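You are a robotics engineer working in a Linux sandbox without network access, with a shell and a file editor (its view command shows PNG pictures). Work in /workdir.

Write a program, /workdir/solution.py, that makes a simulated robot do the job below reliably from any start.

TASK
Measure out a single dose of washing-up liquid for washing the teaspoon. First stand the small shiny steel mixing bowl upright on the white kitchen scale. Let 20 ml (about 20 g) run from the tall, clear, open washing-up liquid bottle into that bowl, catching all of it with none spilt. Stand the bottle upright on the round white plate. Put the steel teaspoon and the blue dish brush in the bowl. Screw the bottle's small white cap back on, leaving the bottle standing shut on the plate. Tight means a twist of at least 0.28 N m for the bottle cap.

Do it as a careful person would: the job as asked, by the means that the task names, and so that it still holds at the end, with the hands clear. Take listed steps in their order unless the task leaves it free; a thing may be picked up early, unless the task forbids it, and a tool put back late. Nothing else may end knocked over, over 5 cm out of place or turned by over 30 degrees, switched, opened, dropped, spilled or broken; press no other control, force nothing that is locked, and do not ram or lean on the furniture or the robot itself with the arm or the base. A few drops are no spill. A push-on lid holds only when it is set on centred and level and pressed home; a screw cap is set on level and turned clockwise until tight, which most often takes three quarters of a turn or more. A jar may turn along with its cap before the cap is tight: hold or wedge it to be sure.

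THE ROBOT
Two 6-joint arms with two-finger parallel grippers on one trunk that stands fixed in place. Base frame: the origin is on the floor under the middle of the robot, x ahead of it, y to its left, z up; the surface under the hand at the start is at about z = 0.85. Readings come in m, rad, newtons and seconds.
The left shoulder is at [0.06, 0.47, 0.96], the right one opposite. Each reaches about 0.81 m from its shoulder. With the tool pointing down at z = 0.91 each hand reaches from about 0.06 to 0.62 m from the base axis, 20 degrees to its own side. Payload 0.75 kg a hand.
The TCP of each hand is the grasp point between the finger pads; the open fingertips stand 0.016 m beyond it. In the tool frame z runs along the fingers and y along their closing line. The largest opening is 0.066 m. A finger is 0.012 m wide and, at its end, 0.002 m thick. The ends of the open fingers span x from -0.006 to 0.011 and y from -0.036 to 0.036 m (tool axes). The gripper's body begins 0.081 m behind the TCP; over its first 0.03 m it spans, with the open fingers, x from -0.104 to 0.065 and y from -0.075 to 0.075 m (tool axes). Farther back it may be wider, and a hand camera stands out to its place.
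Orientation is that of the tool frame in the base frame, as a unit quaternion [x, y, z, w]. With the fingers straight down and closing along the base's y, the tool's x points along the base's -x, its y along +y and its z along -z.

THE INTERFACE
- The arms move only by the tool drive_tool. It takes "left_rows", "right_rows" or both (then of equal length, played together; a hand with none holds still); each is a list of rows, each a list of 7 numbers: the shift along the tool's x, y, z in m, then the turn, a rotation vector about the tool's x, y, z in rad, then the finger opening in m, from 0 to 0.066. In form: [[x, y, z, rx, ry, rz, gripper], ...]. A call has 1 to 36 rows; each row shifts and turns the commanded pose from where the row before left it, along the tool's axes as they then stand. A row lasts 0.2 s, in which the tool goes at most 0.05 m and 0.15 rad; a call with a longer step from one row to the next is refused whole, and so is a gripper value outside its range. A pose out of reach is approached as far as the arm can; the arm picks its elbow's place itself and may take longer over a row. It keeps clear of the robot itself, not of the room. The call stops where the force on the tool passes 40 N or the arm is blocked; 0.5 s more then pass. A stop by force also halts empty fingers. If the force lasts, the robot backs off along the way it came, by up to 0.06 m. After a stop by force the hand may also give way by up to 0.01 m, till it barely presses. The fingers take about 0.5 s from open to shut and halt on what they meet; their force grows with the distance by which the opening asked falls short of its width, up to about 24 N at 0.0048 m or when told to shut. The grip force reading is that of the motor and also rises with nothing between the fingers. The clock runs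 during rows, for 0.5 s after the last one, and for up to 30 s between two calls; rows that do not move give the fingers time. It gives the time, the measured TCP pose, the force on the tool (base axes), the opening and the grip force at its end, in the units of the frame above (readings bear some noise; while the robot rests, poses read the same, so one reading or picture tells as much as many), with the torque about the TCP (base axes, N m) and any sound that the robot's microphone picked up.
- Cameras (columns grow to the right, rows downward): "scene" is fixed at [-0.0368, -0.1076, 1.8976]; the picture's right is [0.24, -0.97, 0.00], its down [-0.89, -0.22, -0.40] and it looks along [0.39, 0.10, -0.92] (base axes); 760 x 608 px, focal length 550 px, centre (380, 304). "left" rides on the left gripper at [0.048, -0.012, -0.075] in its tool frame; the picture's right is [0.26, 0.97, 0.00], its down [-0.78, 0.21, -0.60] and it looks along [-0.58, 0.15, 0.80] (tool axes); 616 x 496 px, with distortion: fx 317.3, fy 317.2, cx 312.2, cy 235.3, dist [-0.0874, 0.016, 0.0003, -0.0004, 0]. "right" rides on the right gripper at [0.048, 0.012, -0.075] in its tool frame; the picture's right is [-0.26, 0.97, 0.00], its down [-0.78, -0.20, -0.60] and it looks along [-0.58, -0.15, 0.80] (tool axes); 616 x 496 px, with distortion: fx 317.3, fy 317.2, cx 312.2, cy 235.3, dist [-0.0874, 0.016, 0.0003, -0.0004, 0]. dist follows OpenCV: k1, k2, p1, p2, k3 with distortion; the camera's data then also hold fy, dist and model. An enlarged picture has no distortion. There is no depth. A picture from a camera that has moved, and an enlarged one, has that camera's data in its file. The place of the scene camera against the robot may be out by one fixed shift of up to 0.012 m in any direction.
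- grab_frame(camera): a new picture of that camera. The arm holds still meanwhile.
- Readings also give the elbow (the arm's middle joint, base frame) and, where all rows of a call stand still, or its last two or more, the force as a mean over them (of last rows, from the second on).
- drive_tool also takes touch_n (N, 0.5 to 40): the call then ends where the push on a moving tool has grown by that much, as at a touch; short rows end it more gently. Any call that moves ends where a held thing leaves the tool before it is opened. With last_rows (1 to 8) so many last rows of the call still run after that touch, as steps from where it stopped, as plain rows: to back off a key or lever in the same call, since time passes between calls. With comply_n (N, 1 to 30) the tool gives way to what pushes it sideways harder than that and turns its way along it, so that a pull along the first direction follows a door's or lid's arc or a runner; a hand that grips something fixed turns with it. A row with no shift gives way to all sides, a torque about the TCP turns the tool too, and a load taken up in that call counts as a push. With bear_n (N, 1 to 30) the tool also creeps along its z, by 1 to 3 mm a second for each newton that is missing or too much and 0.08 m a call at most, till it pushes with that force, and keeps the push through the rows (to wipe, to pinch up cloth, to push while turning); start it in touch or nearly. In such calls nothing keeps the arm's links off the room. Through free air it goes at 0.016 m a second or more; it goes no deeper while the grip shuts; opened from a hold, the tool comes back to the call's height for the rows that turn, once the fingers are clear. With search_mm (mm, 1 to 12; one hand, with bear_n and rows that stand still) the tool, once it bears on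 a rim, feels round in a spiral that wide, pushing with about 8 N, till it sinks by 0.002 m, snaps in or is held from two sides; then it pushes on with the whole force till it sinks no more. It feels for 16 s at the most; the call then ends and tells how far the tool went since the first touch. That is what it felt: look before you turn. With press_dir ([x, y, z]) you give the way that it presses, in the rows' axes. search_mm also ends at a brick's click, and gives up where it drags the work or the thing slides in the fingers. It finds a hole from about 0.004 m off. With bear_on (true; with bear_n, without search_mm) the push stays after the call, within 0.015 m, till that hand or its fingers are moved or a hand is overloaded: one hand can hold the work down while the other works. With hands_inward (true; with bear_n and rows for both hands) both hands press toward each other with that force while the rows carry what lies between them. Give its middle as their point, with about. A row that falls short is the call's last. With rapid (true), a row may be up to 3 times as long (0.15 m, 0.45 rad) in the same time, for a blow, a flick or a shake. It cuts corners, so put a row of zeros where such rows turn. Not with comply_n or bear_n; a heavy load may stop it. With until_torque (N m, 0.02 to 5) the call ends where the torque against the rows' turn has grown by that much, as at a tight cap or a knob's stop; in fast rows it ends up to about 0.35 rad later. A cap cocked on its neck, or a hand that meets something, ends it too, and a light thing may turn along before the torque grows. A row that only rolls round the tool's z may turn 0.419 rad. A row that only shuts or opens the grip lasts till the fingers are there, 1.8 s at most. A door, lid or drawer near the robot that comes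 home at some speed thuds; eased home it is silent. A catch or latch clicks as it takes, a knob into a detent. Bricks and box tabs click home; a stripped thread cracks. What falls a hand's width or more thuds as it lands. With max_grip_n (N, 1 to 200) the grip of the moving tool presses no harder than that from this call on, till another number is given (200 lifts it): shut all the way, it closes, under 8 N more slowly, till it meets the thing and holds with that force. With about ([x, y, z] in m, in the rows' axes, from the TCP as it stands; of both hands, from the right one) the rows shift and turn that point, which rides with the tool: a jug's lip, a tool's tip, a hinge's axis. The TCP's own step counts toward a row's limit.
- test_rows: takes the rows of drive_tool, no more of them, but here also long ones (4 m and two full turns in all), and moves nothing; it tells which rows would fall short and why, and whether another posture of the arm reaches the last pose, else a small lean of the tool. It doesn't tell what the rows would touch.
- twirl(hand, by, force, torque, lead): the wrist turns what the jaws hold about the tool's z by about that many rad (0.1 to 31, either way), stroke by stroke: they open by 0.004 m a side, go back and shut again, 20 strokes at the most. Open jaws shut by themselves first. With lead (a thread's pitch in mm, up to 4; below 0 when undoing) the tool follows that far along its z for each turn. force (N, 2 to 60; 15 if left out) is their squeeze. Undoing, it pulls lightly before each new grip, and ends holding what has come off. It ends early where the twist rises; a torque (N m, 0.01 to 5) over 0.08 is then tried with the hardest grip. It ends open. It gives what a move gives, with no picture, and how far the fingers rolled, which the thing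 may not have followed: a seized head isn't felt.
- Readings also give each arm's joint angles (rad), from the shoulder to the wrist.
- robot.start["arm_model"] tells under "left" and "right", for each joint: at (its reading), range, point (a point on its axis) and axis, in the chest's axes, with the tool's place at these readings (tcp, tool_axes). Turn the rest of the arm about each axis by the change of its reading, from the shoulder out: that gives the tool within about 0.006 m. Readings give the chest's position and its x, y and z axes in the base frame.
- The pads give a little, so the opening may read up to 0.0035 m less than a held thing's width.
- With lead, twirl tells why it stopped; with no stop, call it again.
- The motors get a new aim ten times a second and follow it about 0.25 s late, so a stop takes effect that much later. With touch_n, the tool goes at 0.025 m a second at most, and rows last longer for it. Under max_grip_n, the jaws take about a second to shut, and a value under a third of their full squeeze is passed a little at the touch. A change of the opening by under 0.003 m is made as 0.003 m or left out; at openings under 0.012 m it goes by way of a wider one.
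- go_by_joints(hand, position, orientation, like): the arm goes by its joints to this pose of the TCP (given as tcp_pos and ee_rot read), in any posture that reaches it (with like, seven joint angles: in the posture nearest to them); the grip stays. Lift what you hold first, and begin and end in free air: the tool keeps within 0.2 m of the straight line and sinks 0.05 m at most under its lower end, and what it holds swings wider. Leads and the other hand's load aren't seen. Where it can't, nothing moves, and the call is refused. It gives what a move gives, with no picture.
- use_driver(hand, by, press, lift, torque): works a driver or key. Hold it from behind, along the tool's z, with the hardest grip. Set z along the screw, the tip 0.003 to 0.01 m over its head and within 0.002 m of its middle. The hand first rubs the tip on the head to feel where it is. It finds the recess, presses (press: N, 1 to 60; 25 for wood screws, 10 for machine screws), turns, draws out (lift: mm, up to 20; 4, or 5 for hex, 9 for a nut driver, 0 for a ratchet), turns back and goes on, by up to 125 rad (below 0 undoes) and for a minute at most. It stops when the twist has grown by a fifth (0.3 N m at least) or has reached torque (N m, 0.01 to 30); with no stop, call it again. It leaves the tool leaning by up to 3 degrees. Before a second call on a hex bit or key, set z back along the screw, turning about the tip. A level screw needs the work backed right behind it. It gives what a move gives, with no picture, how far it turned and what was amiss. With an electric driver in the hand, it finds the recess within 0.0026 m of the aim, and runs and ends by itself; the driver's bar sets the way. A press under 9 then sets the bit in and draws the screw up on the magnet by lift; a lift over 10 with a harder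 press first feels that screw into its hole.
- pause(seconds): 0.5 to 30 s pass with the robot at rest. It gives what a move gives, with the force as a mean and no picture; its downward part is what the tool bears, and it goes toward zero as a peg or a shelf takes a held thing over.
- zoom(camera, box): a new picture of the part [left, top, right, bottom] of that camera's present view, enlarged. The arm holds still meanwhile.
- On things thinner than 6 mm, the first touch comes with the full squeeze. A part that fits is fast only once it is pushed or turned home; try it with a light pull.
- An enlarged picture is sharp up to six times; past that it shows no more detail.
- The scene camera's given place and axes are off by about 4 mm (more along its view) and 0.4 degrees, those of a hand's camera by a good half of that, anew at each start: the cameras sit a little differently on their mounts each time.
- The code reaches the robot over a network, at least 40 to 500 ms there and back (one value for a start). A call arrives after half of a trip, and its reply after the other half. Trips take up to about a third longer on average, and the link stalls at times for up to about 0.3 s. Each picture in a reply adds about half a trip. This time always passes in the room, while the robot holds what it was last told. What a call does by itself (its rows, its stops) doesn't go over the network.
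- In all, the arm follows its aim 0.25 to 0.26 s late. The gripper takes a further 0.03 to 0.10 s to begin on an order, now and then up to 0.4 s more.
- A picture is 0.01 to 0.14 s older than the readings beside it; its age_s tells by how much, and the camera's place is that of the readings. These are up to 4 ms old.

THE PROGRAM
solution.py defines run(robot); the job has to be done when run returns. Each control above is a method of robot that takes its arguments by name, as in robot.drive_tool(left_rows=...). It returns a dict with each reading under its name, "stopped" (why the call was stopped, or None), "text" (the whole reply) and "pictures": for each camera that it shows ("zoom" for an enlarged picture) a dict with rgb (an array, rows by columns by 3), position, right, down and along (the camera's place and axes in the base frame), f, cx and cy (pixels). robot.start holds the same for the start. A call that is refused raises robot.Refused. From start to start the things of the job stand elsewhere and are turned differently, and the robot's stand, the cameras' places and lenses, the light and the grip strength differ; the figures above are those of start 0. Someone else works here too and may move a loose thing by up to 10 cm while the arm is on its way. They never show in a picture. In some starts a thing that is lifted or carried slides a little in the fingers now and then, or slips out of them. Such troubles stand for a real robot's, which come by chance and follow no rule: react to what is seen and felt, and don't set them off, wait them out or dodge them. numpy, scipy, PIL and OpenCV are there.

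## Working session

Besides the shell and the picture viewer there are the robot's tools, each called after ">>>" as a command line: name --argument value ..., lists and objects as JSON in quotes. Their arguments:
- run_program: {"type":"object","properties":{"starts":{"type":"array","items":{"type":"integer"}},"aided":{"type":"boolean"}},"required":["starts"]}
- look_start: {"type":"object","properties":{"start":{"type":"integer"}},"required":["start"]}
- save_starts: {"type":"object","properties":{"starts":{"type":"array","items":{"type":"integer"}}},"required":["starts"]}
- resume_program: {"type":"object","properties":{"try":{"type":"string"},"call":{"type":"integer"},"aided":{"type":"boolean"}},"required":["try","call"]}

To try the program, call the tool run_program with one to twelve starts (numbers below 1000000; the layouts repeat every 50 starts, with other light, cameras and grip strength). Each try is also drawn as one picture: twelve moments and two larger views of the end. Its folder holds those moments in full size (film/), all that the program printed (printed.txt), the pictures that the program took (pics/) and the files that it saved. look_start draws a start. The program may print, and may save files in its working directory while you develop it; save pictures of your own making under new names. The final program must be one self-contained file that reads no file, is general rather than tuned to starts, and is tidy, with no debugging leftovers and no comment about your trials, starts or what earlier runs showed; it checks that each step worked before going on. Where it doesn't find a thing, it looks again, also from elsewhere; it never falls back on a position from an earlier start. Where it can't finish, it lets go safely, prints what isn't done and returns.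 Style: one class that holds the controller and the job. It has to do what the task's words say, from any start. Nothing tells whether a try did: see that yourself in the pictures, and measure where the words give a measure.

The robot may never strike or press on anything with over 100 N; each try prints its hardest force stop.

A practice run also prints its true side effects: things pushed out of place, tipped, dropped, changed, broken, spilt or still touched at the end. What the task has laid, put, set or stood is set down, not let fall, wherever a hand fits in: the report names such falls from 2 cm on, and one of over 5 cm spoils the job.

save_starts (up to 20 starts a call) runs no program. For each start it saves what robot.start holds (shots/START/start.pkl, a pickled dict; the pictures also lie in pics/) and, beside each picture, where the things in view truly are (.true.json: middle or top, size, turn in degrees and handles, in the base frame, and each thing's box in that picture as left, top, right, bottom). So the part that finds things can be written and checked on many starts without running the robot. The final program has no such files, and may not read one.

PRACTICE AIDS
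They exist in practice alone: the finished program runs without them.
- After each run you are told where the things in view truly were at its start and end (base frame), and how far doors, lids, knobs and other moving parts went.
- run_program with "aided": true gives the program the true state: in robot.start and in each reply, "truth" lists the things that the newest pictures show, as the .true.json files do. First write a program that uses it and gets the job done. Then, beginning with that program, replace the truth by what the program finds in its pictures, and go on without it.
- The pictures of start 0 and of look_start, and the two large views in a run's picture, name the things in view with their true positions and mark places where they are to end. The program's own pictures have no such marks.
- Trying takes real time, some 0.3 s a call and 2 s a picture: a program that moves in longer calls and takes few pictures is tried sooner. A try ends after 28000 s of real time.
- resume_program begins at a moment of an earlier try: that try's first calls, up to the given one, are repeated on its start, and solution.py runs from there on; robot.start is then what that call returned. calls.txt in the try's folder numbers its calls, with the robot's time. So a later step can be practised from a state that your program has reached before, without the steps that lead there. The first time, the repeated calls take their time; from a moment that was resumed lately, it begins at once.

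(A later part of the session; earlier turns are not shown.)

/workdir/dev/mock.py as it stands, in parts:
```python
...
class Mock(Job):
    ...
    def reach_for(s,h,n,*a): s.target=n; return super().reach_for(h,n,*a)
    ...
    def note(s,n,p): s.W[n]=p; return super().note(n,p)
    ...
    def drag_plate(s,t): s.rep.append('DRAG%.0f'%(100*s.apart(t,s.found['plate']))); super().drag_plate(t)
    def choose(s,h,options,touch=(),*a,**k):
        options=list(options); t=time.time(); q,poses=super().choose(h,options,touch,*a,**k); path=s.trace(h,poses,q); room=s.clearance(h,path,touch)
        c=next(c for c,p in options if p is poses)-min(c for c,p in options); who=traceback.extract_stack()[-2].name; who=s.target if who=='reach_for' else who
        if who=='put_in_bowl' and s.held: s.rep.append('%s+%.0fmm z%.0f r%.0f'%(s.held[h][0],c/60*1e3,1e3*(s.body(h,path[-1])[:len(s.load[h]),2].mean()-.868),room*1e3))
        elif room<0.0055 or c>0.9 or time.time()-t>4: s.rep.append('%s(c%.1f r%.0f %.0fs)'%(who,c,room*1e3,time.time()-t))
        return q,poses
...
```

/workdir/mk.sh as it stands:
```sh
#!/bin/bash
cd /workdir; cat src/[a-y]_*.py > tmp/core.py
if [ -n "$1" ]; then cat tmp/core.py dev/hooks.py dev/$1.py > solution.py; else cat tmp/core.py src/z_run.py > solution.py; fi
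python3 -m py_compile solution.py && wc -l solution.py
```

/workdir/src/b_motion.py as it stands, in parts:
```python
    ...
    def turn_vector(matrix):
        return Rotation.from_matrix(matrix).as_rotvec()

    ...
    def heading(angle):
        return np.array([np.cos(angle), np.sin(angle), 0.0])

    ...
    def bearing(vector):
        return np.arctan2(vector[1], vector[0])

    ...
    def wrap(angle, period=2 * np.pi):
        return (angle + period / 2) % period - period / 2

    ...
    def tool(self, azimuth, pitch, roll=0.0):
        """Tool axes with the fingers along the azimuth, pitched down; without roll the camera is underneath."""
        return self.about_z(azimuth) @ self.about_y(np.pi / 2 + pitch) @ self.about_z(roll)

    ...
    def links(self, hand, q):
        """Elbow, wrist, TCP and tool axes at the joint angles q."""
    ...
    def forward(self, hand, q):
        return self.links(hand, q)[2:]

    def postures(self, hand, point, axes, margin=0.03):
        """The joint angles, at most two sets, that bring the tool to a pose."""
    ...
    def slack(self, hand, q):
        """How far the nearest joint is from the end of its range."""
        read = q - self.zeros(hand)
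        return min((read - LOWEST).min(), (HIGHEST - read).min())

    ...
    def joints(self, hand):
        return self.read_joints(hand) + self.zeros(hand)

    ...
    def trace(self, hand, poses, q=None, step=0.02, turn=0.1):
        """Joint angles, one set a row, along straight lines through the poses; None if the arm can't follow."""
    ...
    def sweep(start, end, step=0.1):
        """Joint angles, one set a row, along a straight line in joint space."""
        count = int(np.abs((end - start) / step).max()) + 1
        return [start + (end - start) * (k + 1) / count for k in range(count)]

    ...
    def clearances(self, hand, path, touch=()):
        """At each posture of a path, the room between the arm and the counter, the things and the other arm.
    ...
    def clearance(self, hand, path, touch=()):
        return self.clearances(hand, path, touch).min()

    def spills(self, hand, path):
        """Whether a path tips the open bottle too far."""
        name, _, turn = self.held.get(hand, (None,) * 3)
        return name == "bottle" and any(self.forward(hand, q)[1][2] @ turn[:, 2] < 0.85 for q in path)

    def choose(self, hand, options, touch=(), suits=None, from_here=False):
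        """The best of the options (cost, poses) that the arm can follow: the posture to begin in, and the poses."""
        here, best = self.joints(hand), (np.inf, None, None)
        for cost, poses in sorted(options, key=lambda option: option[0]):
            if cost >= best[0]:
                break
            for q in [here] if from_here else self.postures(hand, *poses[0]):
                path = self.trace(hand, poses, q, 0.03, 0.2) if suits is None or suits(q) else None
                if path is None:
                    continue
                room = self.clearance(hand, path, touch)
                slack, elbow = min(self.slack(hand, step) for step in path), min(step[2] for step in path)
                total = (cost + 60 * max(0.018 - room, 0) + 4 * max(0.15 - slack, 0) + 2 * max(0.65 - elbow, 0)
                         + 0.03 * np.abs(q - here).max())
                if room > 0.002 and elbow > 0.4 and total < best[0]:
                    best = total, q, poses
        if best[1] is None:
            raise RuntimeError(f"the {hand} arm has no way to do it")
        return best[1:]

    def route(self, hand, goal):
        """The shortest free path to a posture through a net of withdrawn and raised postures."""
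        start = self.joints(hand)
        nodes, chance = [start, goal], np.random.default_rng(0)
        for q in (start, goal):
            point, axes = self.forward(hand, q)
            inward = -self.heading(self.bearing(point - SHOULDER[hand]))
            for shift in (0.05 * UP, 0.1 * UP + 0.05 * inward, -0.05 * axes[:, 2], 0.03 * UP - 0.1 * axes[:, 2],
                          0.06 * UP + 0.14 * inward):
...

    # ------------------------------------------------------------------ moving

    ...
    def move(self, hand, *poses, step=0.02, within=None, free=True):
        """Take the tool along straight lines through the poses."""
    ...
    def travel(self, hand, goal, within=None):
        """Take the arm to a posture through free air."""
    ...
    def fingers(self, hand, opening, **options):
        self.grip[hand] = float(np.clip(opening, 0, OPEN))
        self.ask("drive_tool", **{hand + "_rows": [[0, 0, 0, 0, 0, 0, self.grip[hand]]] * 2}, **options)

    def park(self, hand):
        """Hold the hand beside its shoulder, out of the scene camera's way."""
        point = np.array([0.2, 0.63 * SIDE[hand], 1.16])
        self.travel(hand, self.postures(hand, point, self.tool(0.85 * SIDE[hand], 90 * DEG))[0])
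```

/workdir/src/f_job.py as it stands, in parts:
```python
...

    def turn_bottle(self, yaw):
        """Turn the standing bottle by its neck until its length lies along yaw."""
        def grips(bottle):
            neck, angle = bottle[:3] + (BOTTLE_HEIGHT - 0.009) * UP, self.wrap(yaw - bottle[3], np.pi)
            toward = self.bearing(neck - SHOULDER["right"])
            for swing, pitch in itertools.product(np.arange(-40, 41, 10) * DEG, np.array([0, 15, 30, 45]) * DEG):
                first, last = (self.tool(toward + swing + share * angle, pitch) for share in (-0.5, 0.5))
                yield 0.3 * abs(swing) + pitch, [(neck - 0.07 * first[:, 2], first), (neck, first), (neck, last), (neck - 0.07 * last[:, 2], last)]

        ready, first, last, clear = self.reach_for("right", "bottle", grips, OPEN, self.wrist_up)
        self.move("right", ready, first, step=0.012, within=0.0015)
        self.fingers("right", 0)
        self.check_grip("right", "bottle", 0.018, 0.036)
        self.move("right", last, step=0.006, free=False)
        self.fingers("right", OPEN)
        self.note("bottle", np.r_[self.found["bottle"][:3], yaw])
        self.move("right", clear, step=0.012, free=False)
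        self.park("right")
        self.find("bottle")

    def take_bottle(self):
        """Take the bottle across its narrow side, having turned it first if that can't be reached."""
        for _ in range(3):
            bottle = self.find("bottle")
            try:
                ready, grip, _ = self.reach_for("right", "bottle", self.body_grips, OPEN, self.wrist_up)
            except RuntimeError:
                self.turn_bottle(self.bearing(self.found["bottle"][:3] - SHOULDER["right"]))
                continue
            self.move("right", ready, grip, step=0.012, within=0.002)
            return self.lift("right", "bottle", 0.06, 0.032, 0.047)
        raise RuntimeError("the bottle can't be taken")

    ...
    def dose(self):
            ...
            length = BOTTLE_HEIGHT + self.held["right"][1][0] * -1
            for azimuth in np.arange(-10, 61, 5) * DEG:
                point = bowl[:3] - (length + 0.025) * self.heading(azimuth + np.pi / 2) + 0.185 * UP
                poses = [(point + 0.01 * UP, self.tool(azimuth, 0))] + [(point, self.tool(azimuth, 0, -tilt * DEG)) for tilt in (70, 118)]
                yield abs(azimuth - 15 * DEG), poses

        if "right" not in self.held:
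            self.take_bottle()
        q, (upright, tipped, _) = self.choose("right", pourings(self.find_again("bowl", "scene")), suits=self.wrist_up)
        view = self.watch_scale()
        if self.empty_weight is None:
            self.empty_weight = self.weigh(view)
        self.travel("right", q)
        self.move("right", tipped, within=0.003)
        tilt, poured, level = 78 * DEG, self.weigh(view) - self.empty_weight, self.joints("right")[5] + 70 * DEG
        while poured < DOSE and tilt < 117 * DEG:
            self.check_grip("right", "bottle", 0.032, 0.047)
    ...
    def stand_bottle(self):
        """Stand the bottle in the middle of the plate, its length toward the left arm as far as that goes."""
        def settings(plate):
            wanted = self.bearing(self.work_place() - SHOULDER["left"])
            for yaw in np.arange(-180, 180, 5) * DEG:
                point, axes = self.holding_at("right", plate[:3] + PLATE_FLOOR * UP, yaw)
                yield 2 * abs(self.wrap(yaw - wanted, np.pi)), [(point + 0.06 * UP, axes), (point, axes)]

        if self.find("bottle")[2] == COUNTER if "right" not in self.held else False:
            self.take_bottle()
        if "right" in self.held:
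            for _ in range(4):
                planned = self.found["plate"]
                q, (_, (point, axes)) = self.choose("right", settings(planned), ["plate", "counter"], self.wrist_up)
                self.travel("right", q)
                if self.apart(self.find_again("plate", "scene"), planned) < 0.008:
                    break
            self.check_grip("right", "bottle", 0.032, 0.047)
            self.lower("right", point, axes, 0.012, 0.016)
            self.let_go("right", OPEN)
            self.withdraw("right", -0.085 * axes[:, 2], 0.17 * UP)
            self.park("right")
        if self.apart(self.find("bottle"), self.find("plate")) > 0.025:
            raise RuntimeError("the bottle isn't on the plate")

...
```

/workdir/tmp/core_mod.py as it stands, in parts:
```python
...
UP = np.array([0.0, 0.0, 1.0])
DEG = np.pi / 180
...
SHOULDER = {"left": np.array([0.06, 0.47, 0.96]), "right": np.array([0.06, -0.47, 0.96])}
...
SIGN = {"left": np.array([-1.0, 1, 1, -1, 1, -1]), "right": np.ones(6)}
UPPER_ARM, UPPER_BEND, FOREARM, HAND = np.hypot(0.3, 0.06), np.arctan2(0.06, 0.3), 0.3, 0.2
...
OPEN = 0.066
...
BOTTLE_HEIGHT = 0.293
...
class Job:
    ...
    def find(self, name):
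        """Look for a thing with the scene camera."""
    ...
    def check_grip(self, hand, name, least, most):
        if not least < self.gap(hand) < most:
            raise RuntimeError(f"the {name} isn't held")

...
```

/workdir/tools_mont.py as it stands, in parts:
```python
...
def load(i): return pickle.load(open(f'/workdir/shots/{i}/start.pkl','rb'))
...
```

```bash
cd /workdir; python3 - <<'E'
p='src/b_motion.py'; s=open(p).read()
a=s.index('    def route(self'); b=s.index('    # ------------------------------------------------------------------ moving')
s=s[:a]+'''    def waypoints(self, hand, start, goal, count):
        """Postures that a way between two postures might go through: withdrawn, raised and scattered ones."""
        nodes, chance = [], np.random.default_rng(count)
        for q in (start, goal):
            point, axes = self.forward(hand, q)
            inward = -self.heading(self.bearing(point - SHOULDER[hand]))
            for shift in (0.05 * UP, 0.1 * UP + 0.05 * inward, -0.05 * axes[:, 2], 0.03 * UP - 0.1 * axes[:, 2],
                          0.06 * UP + 0.14 * inward):
                nodes += (self.trace(hand, [(point + shift, axes)], q, 0.05) or [])[-1:]
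        for share in chance.uniform(-0.2, 1.2, count).clip(0, 1):
            bend = chance.uniform([-0.7, -0.8, -0.9, -0.3, -0.5, 0], [0.7, 0.15, 0.5, 0.3, 0.5, 0])
            q = start + share * (goal - start) + chance.uniform(0.2, (count / 90) ** 0.4) * bend
            if self.held.get(hand, [None])[0] == "bottle":
                axes = self.tool(q[0] * SIGN[hand][0] + chance.normal(0, 0.7), 0)
                nodes += self.postures(hand, self.links(hand, q)[1] + HAND * axes[:, 2], axes)
            else:
                nodes.append(q)
        return nodes

    def route(self, hand, goal, count=90):
        """The shortest free path to a posture through a net of waypoints."""
        start = self.joints(hand)
        nodes = np.array([start, goal, *self.waypoints(hand, start, goal, count)])
        room = np.array([min(self.clearance(hand, [q]), 0.035) * (self.slack(hand, q) > 0) for q in nodes])
        room[2:][room[2:] < max(min(0.03, *room[:2]), 0.003)] = -np.inf
        pace = np.array([0.06, 0.06, 0.07, 0.13, 0.12, 0.14]) * (0.7 if len(self.load[hand]) else 1)
        changes = np.abs(nodes[:, None] - nodes)
        cost = 3 + np.linalg.norm(changes / pace, axis=2)
        cost[np.isinf(room)] = cost[:, np.isinf(room)] = 0
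        wrist_straightens = np.outer(nodes[:, 4], nodes[:, 4]) < 0.1 * changes[..., 4] + 0.01
        cost[wrist_straightens & (changes[..., 3] > 1.2 * changes[..., 4] + 0.05)] = 0
        free = {}
        for _ in range(5 * count):
            before = dijkstra(cost, indices=0, return_predecessors=True)[1]
            if before[1] < 0:
                break
            way = [1]
            while way[0]:
                way.insert(0, before[way[0]])
            for a, b in zip(way, way[1:]):
                if (a, b) not in free:
                    path = self.sweep(nodes[a], nodes[b], pace)
                    ends = np.minimum(room[a] + 0.003 * np.arange(len(path)), room[b] + 0.003 * np.arange(len(path))[::-1])
                    if self.spills(hand, path) or (self.clearances(hand, path) < np.minimum(ends - 0.004, 0.03)).any():
                        cost[a, b] = cost[b, a] = 0
                        break
                    free[a, b] = path
            else:
                return [q for edge in zip(way, way[1:]) for q in free[edge]]
        if count > 300:
            raise RuntimeError(f"the {hand} arm has no free way")
        return self.route(hand, goal, 2 * count)

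'''+s[b:]
s=s.replace("+ 0.03 * np.abs(q - here).max())","+ (0.15 if hand in self.held else 0.03) * np.abs(q - here).max())")
open(p,'w').write(s)
p='src/f_job.py'; s=open(p).read()
s=s.replace(", suits=self.wrist_up)",")").replace('''["plate", "counter"], self.wrist_up)''','''["plate", "counter"])''')
a=s.index('    def turn_bottle('); b=s.index('    def take_bottle(')
s=s[:a]+'''    def turn_bottle(self, yaw):
        """Turn the standing bottle by its neck, as far as the arm can, toward having its length along yaw."""
        def grips(bottle):
            neck, angle = bottle[:3] + (BOTTLE_HEIGHT - 0.009) * UP, self.wrap(yaw - bottle[3], np.pi)
            toward = self.bearing(neck - SHOULDER["right"])
            for share, swing, pitch in itertools.product((1, 0.75, 0.5, 0.3), np.arange(-40, 41, 10) * DEG, np.array([0, 15, 30]) * DEG):
                first, last = (self.tool(toward + swing + side * share * angle, pitch) for side in (-0.5, 0.5))
                yield (3 * (1 - share) + 0.3 * abs(swing) + pitch,
                       [(neck - 0.07 * first[:, 2], first), (neck, first), (neck, last), (neck - 0.07 * last[:, 2], last)])

        ready, first, last, clear = self.reach_for("right", "bottle", grips, OPEN, self.wrist_up)
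        self.move("right", ready, first, step=0.012, within=0.0015)
        self.fingers("right", 0)
        self.check_grip("right", "bottle", 0.018, 0.036)
        self.move("right", last, step=0.006, free=False)
        self.fingers("right", OPEN)
        self.note("bottle", self.found["bottle"] + [0, 0, 0, self.turn_vector(last[1] @ first[1].T)[2]])
        self.move("right", clear, step=0.012, free=False)
        self.park("right")
        self.find("bottle")

'''+s[b:]
open(p,'w').write(s)
p='dev/mock.py'; s=open(p).read()
s=s.replace("    def choose(s,h","""    def travel(s,h,g,*a):
        t=time.time(); n=s.nrows; super().travel(h,g,*a)
        if time.time()-t>1.5 or s.nrows-n>90: s.rep.append('(route %s %.0fs %d rows)'%(traceback.extract_stack()[-2].name,time.time()-t,s.nrows-n))
    def choose(s,h""")
open(p,'w').write(s)
E
time ./py dev/mock.py 2>&1 | cut -c1-260 | sed 's/spoon+[0-9]*mm//; s/brush+[0-9]*mm//' | grep -E "FAIL|\("
```

```text
10   8s rows 1545 DRAG9  z74 r18  z89 r10 SLIDE2 SLIDE10 (route reach_for 3s 44 rows)
11   3s rows 1430 DRAG8 spoon(c1.0 r20 0s)  z61 r11  z82 r17 SLIDE8
15   8s rows 1464 DRAG6  z44 r18  z81 r19 SLIDE6 (route reach_for 3s 43 rows)
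18   5s rows 1519 DRAG20 cap(c1.0 r17 0s) spoon(c1.0 r23 0s)  z34 r5  z77 r22 SLIDE20
24   7s rows 1540 DRAG3 TURN  z54 r11  z80 r19 SLIDE3 (route reach_for 3s 43 rows)
25   7s rows 1566 DRAG18 spoon(c1.0 r17 0s)  z53 r15  z82 r17 SLIDE1 SLIDE18 (route reach_for 3s 43 rows)
28   4s rows 1433 TURN bottle(c2.2 r12 0s) TURN bottle(c1.6 r12 0s)  z32 r18  z77 r20
38   5s rows 1433 DRAG6 cap(c1.0 r17 0s)  z54 r11  z80 r19 SLIDE6
real	1m27.920s
user	2m51.820s
sys	0m1.260s
```

```bash
cd /workdir; ./mk.sh x7
```

```text
1336 solution.py
```

>>> run_program --starts '[4,8,0,13]' --aided true

```text
start 4: the program ran to its end; ended at 576 s after 380 calls; force stops 0; side effects: none; picture: runs/017_start4/film.png
truly, at the start (base frame, m): steel mixing bowl middle [0.46, 0.33, 0.9], turned -90.0 degrees; kitchen scale pan top [0.518, 0.12, 0.868], turned -90.0 degrees; washing-up liquid bottle middle [0.324, -0.068, 0.997], turned 67.0 degrees; side plate middle [0.418, -0.343, 0.86], turned 3.0 degrees; teaspoon middle [0.307, 0.059, 0.857], turned -160.0 degrees; dish brush middle [0.284, 0.28, 0.87], turned -105.0 degrees; wire brush middle [0.545, 0.469, 0.87], turned -86.0 degrees; faceted glass middle [0.57, -0.56, 0.895], turned -90.0 degrees; faceted glass middle [0.58, -0.68, 0.895], turned -90.0 degrees
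truly, at the end (base frame, m): steel mixing bowl middle [0.519, 0.122, 0.918], turned -89.0 degrees; washing-up liquid bottle middle [0.418, -0.343, 1.003], turned 117.0 degrees; side plate middle [0.419, -0.341, 0.86], turned 5.0 degrees; teaspoon middle [0.531, 0.136, 0.898], turned -129.0 degrees; dish brush middle [0.554, 0.158, 0.953], turned -141.0 degrees; bottle cap middle [0.418, -0.343, 1.152], turned 179.0 degrees
truly, parts that move: kitchen scale tare button slides from 0 (shut) to 2 (open) mm: -0 at the start, -0 to -0 on the way, -0 at the end; spray bottle trigger turns from 0 (shut) to 20 (open) degrees: -0 at the start, -0 to -0 on the way, -0 at the end; right hot plate heat dial turns from 210 (shut) to 0 (open) degrees: 210 at the start, 210 to 210 on the way, 210 at the end; left hot plate heat dial turns from 210 (shut) to 0 (open) degrees: 210 at the start, 210 to 210 on the way, 210 at the end; kettle lid turns from 0 (shut) to 82 (open) degrees: -0 at the start, -0 to -0 on the way, -0 at the end; kettle switch turns from 0 (shut) to 14 (open) degrees: 0 at the start, 0 to 0 on the way, 0 at the end; timer dial turns from 0 (shut) to 355 (open) degrees: 0 at the start, 0 to 0 on the way, 0 at the end
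done

start 8: the program ran to its end; ended at 422 s after 327 calls; force stops 0; side effects: dish soap is still touched; dish soap/cap is still touched; picture: runs/017_start8/film.png
truly, at the start (base frame, m): steel mixing bowl middle [0.46, 0.33, 0.9], turned -90.0 degrees; kitchen scale pan top [0.518, 0.12, 0.868], turned -90.0 degrees; washing-up liquid bottle middle [0.548, -0.071, 0.997], turned -13.0 degrees; side plate middle [0.316, -0.186, 0.86], turned -178.0 degrees; teaspoon middle [0.297, 0.054, 0.857], turned -161.0 degrees; dish brush middle [0.275, 0.407, 0.87], turned -95.0 degrees; wire brush middle [0.545, 0.469, 0.87], turned -86.0 degrees; faceted glass middle [0.57, -0.56, 0.895], turned -90.0 degrees; faceted glass middle [0.58, -0.68, 0.895], turned -90.0 degrees
truly, at the end (base frame, m): steel mixing bowl middle [0.52, 0.117, 0.918], turned -90.0 degrees; kitchen scale pan top [0.518, 0.12, 0.868], turned -90.0 degrees; washing-up liquid bottle middle [0.309, -0.192, 1.003], turned 110.0 degrees; side plate middle [0.316, -0.186, 0.86], turned -178.0 degrees; teaspoon middle [0.532, 0.131, 0.898], turned -130.0 degrees; dish brush middle [0.558, 0.149, 0.954], turned -144.0 degrees; bottle cap middle [0.309, -0.192, 1.186], turned 88.0 degrees; kitchen scale tare button middle [0.414, 0.065, 0.869], slid to -0.0 (shut 0.0, open 0.002); darkened flat skewer middle [0.622, -0.239, 0.851], turned -90.0 degrees; darkened flat skewer middle [0.643, -0.233, 0.851], turned -90.0 degrees; darkened flat skewer middle [0.664, -0.227, 0.851], turned -90.0 degrees; kitchen scale middle [0.5, 0.12, 0.859], turned -90.0 degrees; left hot plate heat dial middle [0.683, -0.105, 0.893], turned to 210.0 degrees (shut 210.0, open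 0.0); right hot plate heat dial middle [0.683, -0.335, 0.893], turned to 210.0 degrees (shut 210.0, open 0.0)
truly, parts that move: kitchen scale tare button slides from 0 (shut) to 2 (open) mm: -0 at the start, -0 to -0 on the way, -0 at the end; right hot plate heat dial turns from 210 (shut) to 0 (open) degrees: 210 at the start, 210 to 210 on the way, 210 at the end; left hot plate heat dial turns from 210 (shut) to 0 (open) degrees: 210 at the start, 210 to 210 on the way, 210 at the end; timer dial turns from 0 (shut) to 355 (open) degrees: 0 at the start, 0 to 0 on the way, 0 at the end
failed in shut RuntimeError("the cap doesn't go over the neck")

start 0: the program ran to its end; ended at 188 s after 125 calls; force stops 0; side effects: dish soap is still touched; picture: runs/017_start0/film.png
truly, at the start (base frame, m): steel mixing bowl middle [0.46, 0.33, 0.9], turned -90.0 degrees; kitchen scale pan top [0.518, 0.12, 0.868], turned -90.0 degrees; washing-up liquid bottle middle [0.504, -0.043, 0.997], turned 121.0 degrees; side plate middle [0.339, -0.263, 0.86], turned -160.0 degrees; teaspoon middle [0.298, 0.05, 0.857], turned -102.0 degrees; dish brush middle [0.276, 0.31, 0.87], turned 80.0 degrees; wire brush middle [0.545, 0.469, 0.87], turned -86.0 degrees; faceted glass middle [0.57, -0.56, 0.895], turned -90.0 degrees; faceted glass middle [0.58, -0.68, 0.895], turned -90.0 degrees
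truly, at the end (base frame, m): steel mixing bowl middle [0.512, 0.129, 0.918], turned -85.0 degrees; kitchen scale pan top [0.518, 0.12, 0.868], turned -90.0 degrees; washing-up liquid bottle middle [0.495, -0.048, 0.997], turned 82.0 degrees; side plate middle [0.339, -0.263, 0.86], turned -160.0 degrees; teaspoon middle [0.298, 0.05, 0.857], turned -102.0 degrees; dish brush middle [0.276, 0.31, 0.87], turned 80.0 degrees; kitchen scale tare button middle [0.414, 0.065, 0.869], slid to -0.0 (shut 0.0, open 0.002); left hot plate heat dial middle [0.683, -0.105, 0.893], turned to 210.0 degrees (shut 210.0, open 0.0); kitchen scale middle [0.5, 0.12, 0.859], turned -90.0 degrees; darkened flat skewer middle [0.622, -0.239, 0.851], turned -90.0 degrees; darkened flat skewer middle [0.643, -0.233, 0.851], turned -90.0 degrees; darkened flat skewer middle [0.664, -0.227, 0.851], turned -90.0 degrees; bottle cap middle [0.57, -0.311, 0.872], turned -104.0 degrees; right hot plate heat dial middle [0.683, -0.335, 0.893], turned to 210.0 degrees (shut 210.0, open 0.0); hot plate middle [0.825, -0.22, 0.892], turned -90.0 degrees
truly, parts that move: kitchen scale tare button slides from 0 (shut) to 2 (open) mm: -0 at the start, -0 to -0 on the way, -0 at the end; right hot plate heat dial turns from 210 (shut) to 0 (open) degrees: 210 at the start, 210 to 210 on the way, 210 at the end; left hot plate heat dial turns from 210 (shut) to 0 (open) degrees: 210 at the start, 210 to 210 on the way, 210 at the end; kettle switch turns from 0 (shut) to 14 (open) degrees: 0 at the start, 0 to 0 on the way, 0 at the end; kettle lid turns from 0 (shut) to 82 (open) degrees: -0 at the start, -0 to -0 on the way, -0 at the end
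failed in dose RuntimeError("the bottle isn't held")

start 13: the program ran to its end; ended at 426 s after 307 calls; force stops 0; side effects: plate was pushed out of place; picture: runs/017_start13/film.png
truly, at the start (base frame, m): steel mixing bowl middle [0.56, 0.28, 0.9], turned -90.0 degrees; kitchen scale pan top [0.618, 0.07, 0.868], turned -90.0 degrees; washing-up liquid bottle middle [0.49, -0.09, 0.997], turned -82.0 degrees; side plate middle [0.498, -0.395, 0.86], turned 108.0 degrees; teaspoon middle [0.39, -0.018, 0.857], turned -136.0 degrees; dish brush middle [0.392, 0.187, 0.87], turned 88.0 degrees
truly, at the end (base frame, m): steel mixing bowl middle [0.621, 0.07, 0.918], turned -103.0 degrees; kitchen scale pan top [0.618, 0.07, 0.868], turned -90.0 degrees; washing-up liquid bottle middle [0.401, -0.263, 1.003], turned 115.0 degrees; side plate middle [0.406, -0.254, 0.86], turned 91.0 degrees; teaspoon middle [0.397, -0.028, 0.857], turned -146.0 degrees; dish brush middle [0.392, 0.187, 0.87], turned 88.0 degrees; kitchen scale tare button middle [0.514, 0.015, 0.869], slid to -0.0 (shut 0.0, open 0.002); kitchen scale middle [0.6, 0.07, 0.859], turned -90.0 degrees; bottle cap middle [0.572, -0.36, 0.872], turned -102.0 degrees; left hot plate heat dial middle [0.783, -0.155, 0.893], turned to 210.0 degrees (shut 210.0, open 0.0); darkened flat skewer middle [0.722, -0.289, 0.851], turned -90.0 degrees; darkened flat skewer middle [0.743, -0.283, 0.851], turned -90.0 degrees
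truly, parts that move: kitchen scale tare button slides from 0 (shut) to 2 (open) mm: -0 at the start, -0 to -0 on the way, -0 at the end; right hot plate heat dial turns from 210 (shut) to 0 (open) degrees: 210 at the start, 210 to 210 on the way, 210 at the end; left hot plate heat dial turns from 210 (shut) to 0 (open) degrees: 210 at the start, 210 to 210 on the way, 210 at the end; timer dial turns from 0 (shut) to 355 (open) degrees: 0 at the start, 0 to 0 on the way, 0 at the end
failed in spoon RuntimeError("the spoon isn't held")
```

View /workdir/runs/017_start4/film.png

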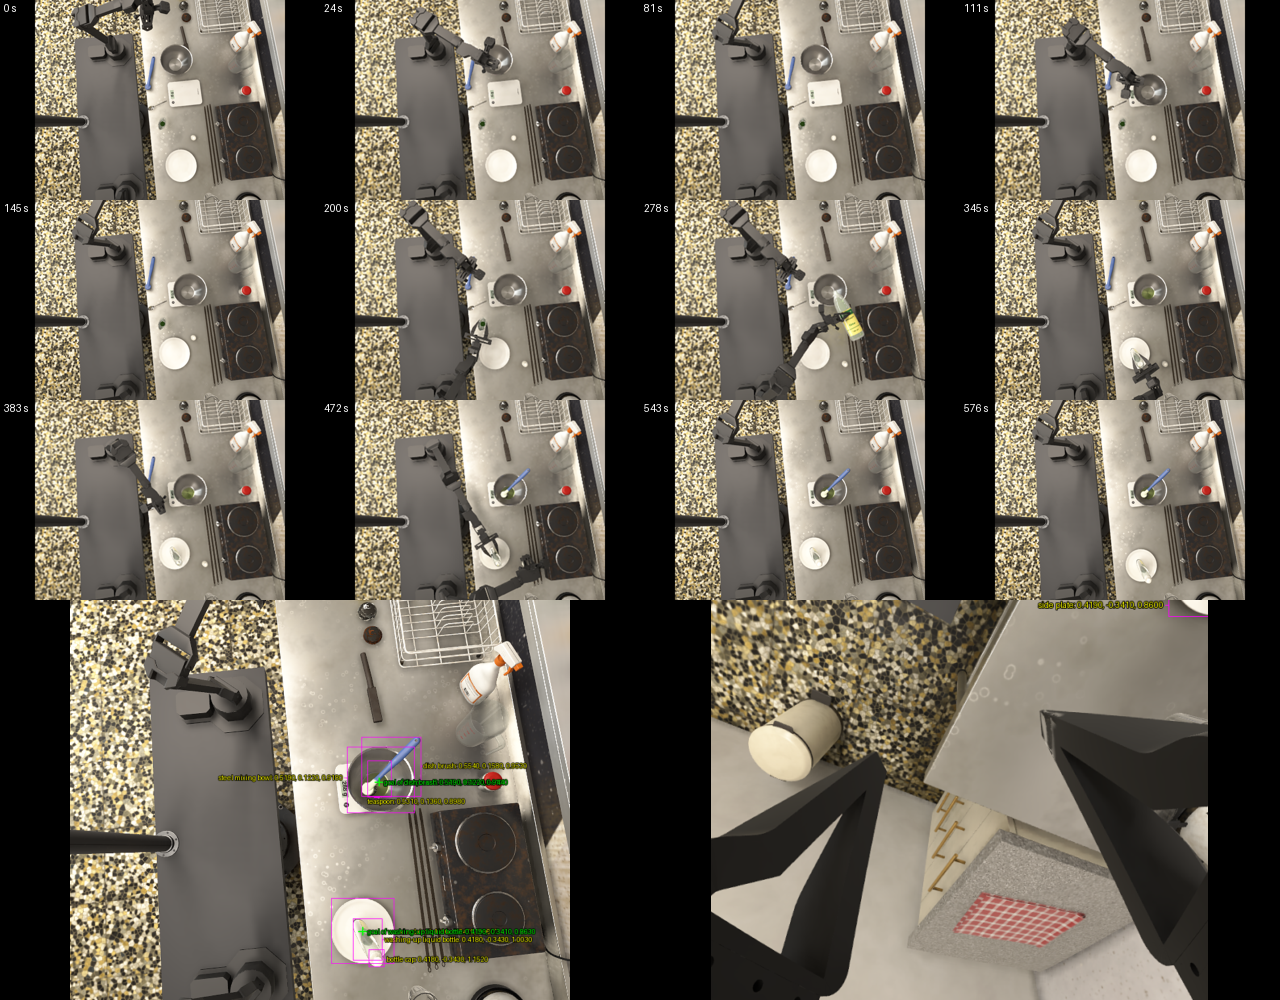

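```bash
cd /workdir; for k in 4 8 0 13; do echo "== $k"; grep -E "STEP|learn|DOSE|MOVED|FAILED|TWIST|held cap" runs/017_start$k/log.txt | cut -c1-230 | sed 's/\[(.*)\] scene/scene/' ; done | head -190
```

```text
== 4
[0 0.0 r0] ==== STEP survey
[20 18.6 r26] learn left True scene [-0.01  0.11  0.1 ] [-3.  -1.5  2.7] zeros [ 0.01  0.21  0.17  1.82 -1.01 -1.47] mount [ 0.09 -0.01 -0.09] [-1.2  0.1  4.1] 0.7s
[23 24.7 r33] learn left True scene [ 0.07  0.11 -0.04] [-6.8 -1.8  7.4] zeros [-0.22 -0.15  0.17  1.44 -0.44 -1.56] mount [ 0.31 -0.14 -0.  ] [-1.   0.5  4. ] 0.7s
[26 31.1 r40] learn left True scene [ 0.17  0.22 -0.19] [-4.7 -2.   3.9] zeros [-0.34  0.1  -0.06  1.44 -0.34 -1.82] mount [ 0.35 -0.1   0.01] [-1.2  0.6  4.2] 0.6s
[29 37.4 r48] learn left True scene [ 0.12 -0.03 -0.11] [-7.3 -0.6  2.2] zeros [-0.29  0.25 -0.27  1.37 -0.37 -1.63] mount [ 0.3  -0.23  0.  ] [-1.5  0.6  5.1] 0.7s
[35 52.8 r64] learn right True scene [ 0.11 -0.06 -0.04] [-7.3  0.2  1.7] zeros [-0.42  0.11  0.24  1.75  0.29 -0.95] mount [ 0.01 -0.06 -0.15] [-1.2  1.1 -0.8] 0.8s
[38 61.8 r74] learn right True scene [ 0.1  -0.07 -0.29] [-9.9 -0.1  1.3] zeros [-0.83  0.12  0.04  2.12  0.86 -1.22] mount [ 0.05  0.   -0.1 ] [-1.3  1.2 -0.6] 0.7s
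[41 68.5 r82] learn right True scene [-0.01 -0.1  -0.32] [-10.6   2.4   2.2] zeros [-0.75  0.18 -0.19  2.01  1.13 -1.05] mount [-0.01 -0.07 -0.05] [-1.4  1.2 -0.6] 0.8s
[44 75.9 r92] learn right True scene [-0.16 -0.08 -0.18] [-9.   4.9  5.7] zeros [-0.91  0.22 -0.36  2.02  1.09 -1.36] mount [ 0.03  0.04 -0.05] [-1.5  1.3 -0.7] 0.7s
[59 80.8 r110] ==== STEP bowl
[79 117.0 r151] ==== STEP near
[95 144.2 r187] ==== STEP stage
[115 174.6 r229] ==== STEP dose
[141 215.3 r303] DOSE next 79.01 gained 0 poured 0 q6 -2.1058
[145 220.0 r313] DOSE next 80.03 gained 0 poured 0 q6 -2.1168
[149 224.6 r322] DOSE next 81.04 gained 0 poured 0 q6 -2.1318
[153 229.2 r331] DOSE next 82.05 gained 0 poured 0 q6 -2.1528
[157 233.8 r340] DOSE next 83.06 gained 0 poured 0 q6 -2.1738
[161 238.4 r349] DOSE next 84.08 gained 0 poured 0 q6 -2.1928
[165 243.0 r360] DOSE next 85.09 gained 0 poured 0 q6 -2.2128
[169 247.6 r369] DOSE next 86.10 gained 0 poured 0 q6 -2.2278
[173 252.2 r379] DOSE next 87.11 gained 0 poured 0 q6 -2.2438
[177 256.8 r389] DOSE next 88.13 gained 0 poured 0 q6 -2.2648
[181 261.4 r400] DOSE next 89.14 gained 0 poured 0 q6 -2.2788
[185 266.0 r414] DOSE next 90.15 gained 0 poured 0 q6 -2.2888
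[189 270.6 r426] DOSE next 91.16 gained 0 poured 0 q6 -2.3208
[193 275.3 r472] DOSE next 92.18 gained 0 poured 0 q6 -2.3278
[197 279.9 r522] DOSE next 93.19 gained 0 poured 0 q6 -2.3448
[201 284.5 r560] DOSE next 94.20 gained 0 poured 0 q6 -2.3818
[205 288.9 r592] DOSE next 95.21 gained 0 poured 0 q6 -2.3938
[209 293.5 r644] DOSE next 95.57 gained 3 poured 3 q6 -2.4078
[215 299.6 r699] DOSE next 95.71 gained 5 poured 8 q6 -2.4188
[221 305.8 r753] DOSE next 95.63 gained 5 poured 13 q6 -2.4258
[227 311.8 r804] DOSE next 95.31 gained 4 poured 17 q6 -2.4188
[233 317.8 r837] DOSE next 95.14 gained 2 poured 19 q6 -2.4128
[237 322.2 r865] DOSE next 94.97 gained 2 poured 21 q6 -2.4078
[244 338.1 r952] ==== STEP stand
[259 361.9 r1021] ==== STEP spoon
[285 407.3 r1117] ==== STEP brush
[305 446.9 r1194] ==== STEP shut
[330 486.3 r1288] held cap [0.0041 0.0031 0.0181] [0.0005 0.0005 0.0187]
[343 499.4 r1316] TWIST 0.000 left -0.030
[344 500.7 r1318] TWIST 0.030 left -0.040
[345 502.2 r1321] TWIST 0.000 left -0.040
[346 503.7 r1324] TWIST 0.045 left -0.040
[347 505.2 r1327] TWIST 0.010 left -0.040
[348 506.7 r1330] TWIST -0.025 left -0.080
[349 508.2 r1333] TWIST -0.045 left -0.040
[350 509.5 r1335] TWIST 0.015 left -0.050
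[351 510.8 r1338] TWIST 0.025 left -0.070
[352 512.1 r1341] TWIST 0.045 left -0.070
[353 513.5 r1344] TWIST 0.005 left -0.120
[354 515.0 r1347] TWIST 0.055 left -0.100
[355 516.5 r1350] TWIST -0.025 left -0.120
[356 518.1 r1354] TWIST 0.005 left -0.100
[357 519.6 r1357] TWIST 0.395 left -0.440
[367 542.7 r1399] ==== STEP back
== 8
[0 0.0 r0] ==== STEP survey
[20 15.9 r22] learn left True scene [-0.15  0.17  0.12] [-7.2 -4.8 -2.4] zeros [-0.16  0.15  0.07  0.69 -0.34  2.55] mount [-0.01  0.02  0.01] [ 2.5  0.8 -0.2] 0.8s
[23 23.4 r29] learn left True scene [-0.13  0.27 -0.  ] [-6.9 -5.8 -1.7] zeros [-0.3   0.03  0.28  0.66 -0.39  2.17] mount [ 0.12 -0.07  0.06] [2.3 1.  0.2] 0.7s
[26 29.5 r36] learn left True scene [-0.07  0.28  0.08] [-7.9 -6.1 -3. ] zeros [-0.24 -0.3   0.6   0.63 -0.33  2.3 ] mount [ 0.03 -0.05  0.  ] [2.5 0.9 0. ] 0.7s
[29 33.5 r40] learn left True scene [-0.17  0.28  0.09] [-8.3 -3.9 -2.4] zeros [-0.2  -0.4   0.72  0.62 -0.35  2.38] mount [ 0.02 -0.07  0.  ] [2.5 0.9 0.1] 0.6s
[35 45.0 r52] learn right True scene [-0.17  0.28  0.15] [-7.5 -3.5 -2.2] zeros [-0.05  0.12  0.12  1.55 -0.73  2.17] mount [-0.03 -0.01  0.01] [-2.5  0.2  1.8] 0.9s
[38 53.4 r61] learn right True scene [-0.17  0.3   0.19] [-6.3 -3.8 -1.7] zeros [ 0.04  0.15  0.2   1.42 -0.98  2.14] mount [0.06 0.1  0.03] [-2.6  0.4  1.7] 0.6s
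[41 59.7 r68] learn right True scene [-0.21  0.32  0.16] [-6.3 -4.  -0. ] zeros [-0.11  0.01  0.29  1.61 -0.93  1.97] mount [0.24 0.01 0.06] [-2.7  0.6  2. ] 0.8s
[44 64.4 r74] learn right True scene [-0.26  0.34  0.23] [-4.9 -3.8  2.7] zeros [-0.27 -0.09  0.25  1.67 -0.95  1.68] mount [0.26 0.01 0.06] [-2.7  0.7  2.2] 0.7s
[59 70.5 r93] ==== STEP bowl
[77 99.9 r125] ==== STEP near
[79 99.9 r127] ==== STEP stage
[100 127.1 r161] ==== STEP dose
[129 166.7 r224] DOSE next 79.01 gained 0 poured 0 q6 -2.0856
[133 170.8 r231] DOSE next 80.03 gained 0 poured 0 q6 -2.1036
[137 174.8 r239] DOSE next 81.04 gained 0 poured 0 q6 -2.1196
[141 178.9 r246] DOSE next 82.05 gained 0 poured 0 q6 -2.1386
[145 182.9 r255] DOSE next 83.06 gained 0 poured 0 q6 -2.1526
[149 187.0 r263] DOSE next 84.08 gained 0 poured 0 q6 -2.1646
[153 191.0 r271] DOSE next 85.09 gained 0 poured 0 q6 -2.1886
[157 195.1 r278] DOSE next 86.10 gained 0 poured 0 q6 -2.2016
[161 199.1 r286] DOSE next 87.11 gained 0 poured 0 q6 -2.2186
[165 203.2 r295] DOSE next 88.13 gained 0 poured 0 q6 -2.2376
[169 207.2 r304] DOSE next 89.14 gained 0 poured 0 q6 -2.2586
[173 211.3 r311] DOSE next 90.15 gained 0 poured 0 q6 -2.2816
[177 215.3 r319] DOSE next 91.16 gained 0 poured 0 q6 -2.2916
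[181 219.4 r328] DOSE next 92.18 gained 0 poured 0 q6 -2.3176
[185 223.4 r345] DOSE next 93.19 gained 0 poured 0 q6 -2.3306
[189 227.5 r372] DOSE next 94.20 gained 0 poured 0 q6 -2.3496
[193 231.5 r404] DOSE next 95.21 gained 0 poured 0 q6 -2.3776
[197 235.5 r440] DOSE next 96.23 gained 0 poured 0 q6 -2.3946
[201 239.6 r492] DOSE next 96.90 gained 1 poured 1 q6 -2.4106
[207 244.8 r558] DOSE next 97.04 gained 5 poured 6 q6 -2.4206
[211 248.6 r607] DOSE next 96.94 gained 6 poured 12 q6 -2.4226
[217 253.7 r659] DOSE next 97.14 gained 2 poured 14 q6 -2.4176
[221 257.6 r709] DOSE next 96.36 gained 8 poured 22 q6 -2.4206
[228 272.4 r797] ==== STEP stand
[244 294.6 r842] ==== STEP spoon
[263 329.9 r910] ==== STEP brush
[282 366.6 r986] ==== STEP shut
[313 408.9 r1101] held cap [-0.0036  0.001   0.0179] [ 0.0009 -0.0033  0.0192]
[327 421.6 r1137] FAILED shut Traceback (most recent call last):
== 0
[0 0.0 r0] ==== STEP survey
[20 17.6 r24] learn left True scene [0.27 0.29 0.17] [-1.  11.   4.7] zeros [ 0.1  -0.07 -0.06 -4.56 -1.34  0.22] mount [-0.02 -0.03  0.02] [-1.4 -0.3  2.3] 0.7s
[23 23.7 r30] learn left True scene [0.26 0.25 0.46] [2.4 5.7 4.3] zeros [ 0.52  0.07 -0.23 -4.33 -1.67  0.87] mount [-0.16 -0.15 -0.01] [-1.3 -0.5  2.4] 0.8s
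[26 31.7 r38] learn left True scene [0.15 0.39 0.35] [3.1 5.8 9.4] zeros [ 0.42  0.19 -0.28 -4.09 -1.6   0.63] mount [-0.24 -0.09 -0.02] [-1.3 -0.6  2.4] 0.7s
[30 46.2 r50] learn left True scene [0.14 0.41 0.49] [ 4.6  4.3 10.2] zeros [ 0.66  0.08 -0.35 -4.31 -1.58  1.  ] mount [-0.07 -0.21  0.  ] [-1.3 -0.3  2.8] 0.7s
[36 60.1 r64] learn right True scene [ 0.17  0.46 -0.08] [-0.4  4.4 10.8] zeros [ 0.47  0.2  -0.11 -0.79 -2.02 -0.8 ] mount [ 0.05 -0.01 -0.06] [-0.7  2.4  0.5] 0.8s
[39 68.8 r73] learn right True scene [ 0.12  0.45 -0.15] [-1.5  5.2 12.2] zeros [ 0.64  0.11 -0.22 -1.27 -1.92 -0.36] mount [-0.11  0.2  -0.15] [-1.   2.   0.3] 0.8s
[42 76.0 r81] learn right False  scene [ 0.12  0.45 -0.15] [-1.5  5.2 12.2] zeros [ 0.64  0.11 -0.22 -1.27 -1.92 -0.36] mount [-0.11  0.2  -0.15] [-1.   2.   0.3] 0.3s
[45 84.5 r90] learn right True scene [ 0.17  0.53 -0.07] [ 0.6  3.8 12.2] zeros [ 0.56  0.31 -0.45 -1.12 -1.85 -0.56] mount [-0.01  0.23 -0.14] [-1.   2.2  0.2] 0.7s
[48 91.7 r99] learn right True scene [ 0.28  0.59 -0.08] [ 1.8  2.1 10.2] zeros [ 0.69  0.21 -0.24 -1.14 -1.92 -0.36] mount [-0.03  0.24 -0.14] [-1.   2.2  0.3] 0.8s
[63 96.5 r116] ==== STEP bowl
[68 107.7 r128] MOVED bowl [0.46 0.33 0.85 0.  ] [0.441 0.384 0.85  0.   ]
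[87 135.5 r180] ==== STEP near
[89 135.5 r182] ==== STEP stage
[113 169.5 r226] ==== STEP dose
[125 187.5 r252] FAILED dose Traceback (most recent call last):
== 13
[0 0.0 r0] ==== STEP survey
[20 17.9 r24] learn left True scene [-0.15  0.05  0.09] [ 2.  -5.  -1.4] zeros [ 0.04  0.02  0.05 -1.01  0.5  -4.14] mount [ 0.02 -0.   -0.02] [-0.7  0.6  0.3] 0.8s
[23 24.2 r30] learn left True scene [-0.26 -0.09  0.34] [ 2.1 -6.9  3.9] zeros [ 0.25  0.05 -0.16 -0.76  0.55 -3.59] mount [-0.05  0.02 -0.03] [-0.7  0.5  0.3] 0.7s
[27 37.6 r41] learn left True scene [-0.25 -0.06  0.32] [ 2.3 -7.4  4.3] zeros [ 0.23  0.03 -0.12 -0.65  0.62 -3.65] mount [-0.25  0.01 -0.06] [-0.8  0.2  0.4] 0.7s
[30 41.6 r46] learn left True scene [-0.13 -0.05  0.26] [ 3.  -9.5  2.2] zeros [ 0.16  0.15 -0.23 -0.59  0.58 -3.81] mount [-0.25  0.05 -0.07] [-0.9  0.2  0.6] 0.7s
[36 55.1 r60] learn right True scene [-0.09 -0.05  0.57] [ 5.4 -7.1 -0.2] zeros [-1.3   0.01  0.2   4.91 -1.11 -1.22] mount [ 0.    0.12 -0.05] [-2.  -0.6  0.3] 0.8s
[39 65.2 r70] learn right True scene [-0.36 -0.03  0.42] [ 4.5 -3.3  3.8] zeros [-1.38 -0.33  0.15  4.59 -0.61 -0.81] mount [-0.03 -0.   -0.04] [-2.  -0.8  0.4] 0.8s
[42 72.6 r80] learn right True scene [-0.55 -0.11  0.66] [4.5 3.  4.9] zeros [-1.03  0.13 -0.59  4.29 -0.48 -0.52] mount [ 0.02 -0.03 -0.03] [-2.2 -0.7  0.8] 0.9s
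[45 77.9 r86] learn right True scene [-0.55 -0.14  0.71] [4.2 3.6 4.4] zeros [-1.02  0.2  -0.69  4.35 -0.5  -0.57] mount [ 0.06 -0.02 -0.03] [-2.2 -0.6  0.9] 0.7s
[60 85.4 r106] ==== STEP bowl
[65 95.8 r117] MOVED bowl [0.56 0.28 0.85 0.  ] [0.509 0.333 0.85  0.   ]
[84 122.9 r162] ==== STEP near
[136 208.2 r273] ==== STEP stage
[165 243.8 r327] ==== STEP dose
[191 285.2 r411] DOSE next 79.01 gained 0 poured 0 q6 0.9670
[195 289.5 r423] DOSE next 80.03 gained 0 poured 0 q6 0.9430
[199 293.7 r435] DOSE next 81.04 gained 0 poured 0 q6 0.9250
[203 298.0 r447] DOSE next 82.05 gained 0 poured 0 q6 0.9120
[207 302.2 r460] DOSE next 83.06 gained 0 poured 0 q6 0.8960
[211 306.5 r472] DOSE next 84.08 gained 0 poured 0 q6 0.8800
[215 310.8 r485] DOSE next 85.09 gained 0 poured 0 q6 0.8400
[219 315.0 r497] DOSE next 86.10 gained 0 poured 0 q6 0.8400
[223 319.3 r509] DOSE next 87.11 gained 0 poured 0 q6 0.8280
[227 323.5 r520] DOSE next 88.13 gained 0 poured 0 q6 0.8030
[231 327.8 r567] DOSE next 89.14 gained 0 poured 0 q6 0.7860
[235 332.1 r615] DOSE next 90.15 gained 0 poured 0 q6 0.7720
[239 336.3 r658] DOSE next 91.16 gained 0 poured 0 q6 0.7530
[243 340.6 r693] DOSE next 92.18 gained 0 poured 0 q6 0.7280
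[247 344.9 r739] DOSE next 92.53 gained 3 poured 3 q6 0.7090
[253 350.8 r786] DOSE next 92.77 gained 4 poured 7 q6 0.7020
[259 356.6 r829] DOSE next 92.28 gained 8 poured 15 q6 0.6990
[265 362.4 r869] DOSE next 91.85 gained 4 poured 19 q6 0.7130
[271 368.2 r910] DOSE next 91.86 gained 1 poured 20 q6 0.7200
[278 383.4 r966] ==== STEP stand
[295 407.9 r1022] ==== STEP spoon
[307 425.5 r1053] FAILED spoon Traceback (most recent call last):
```

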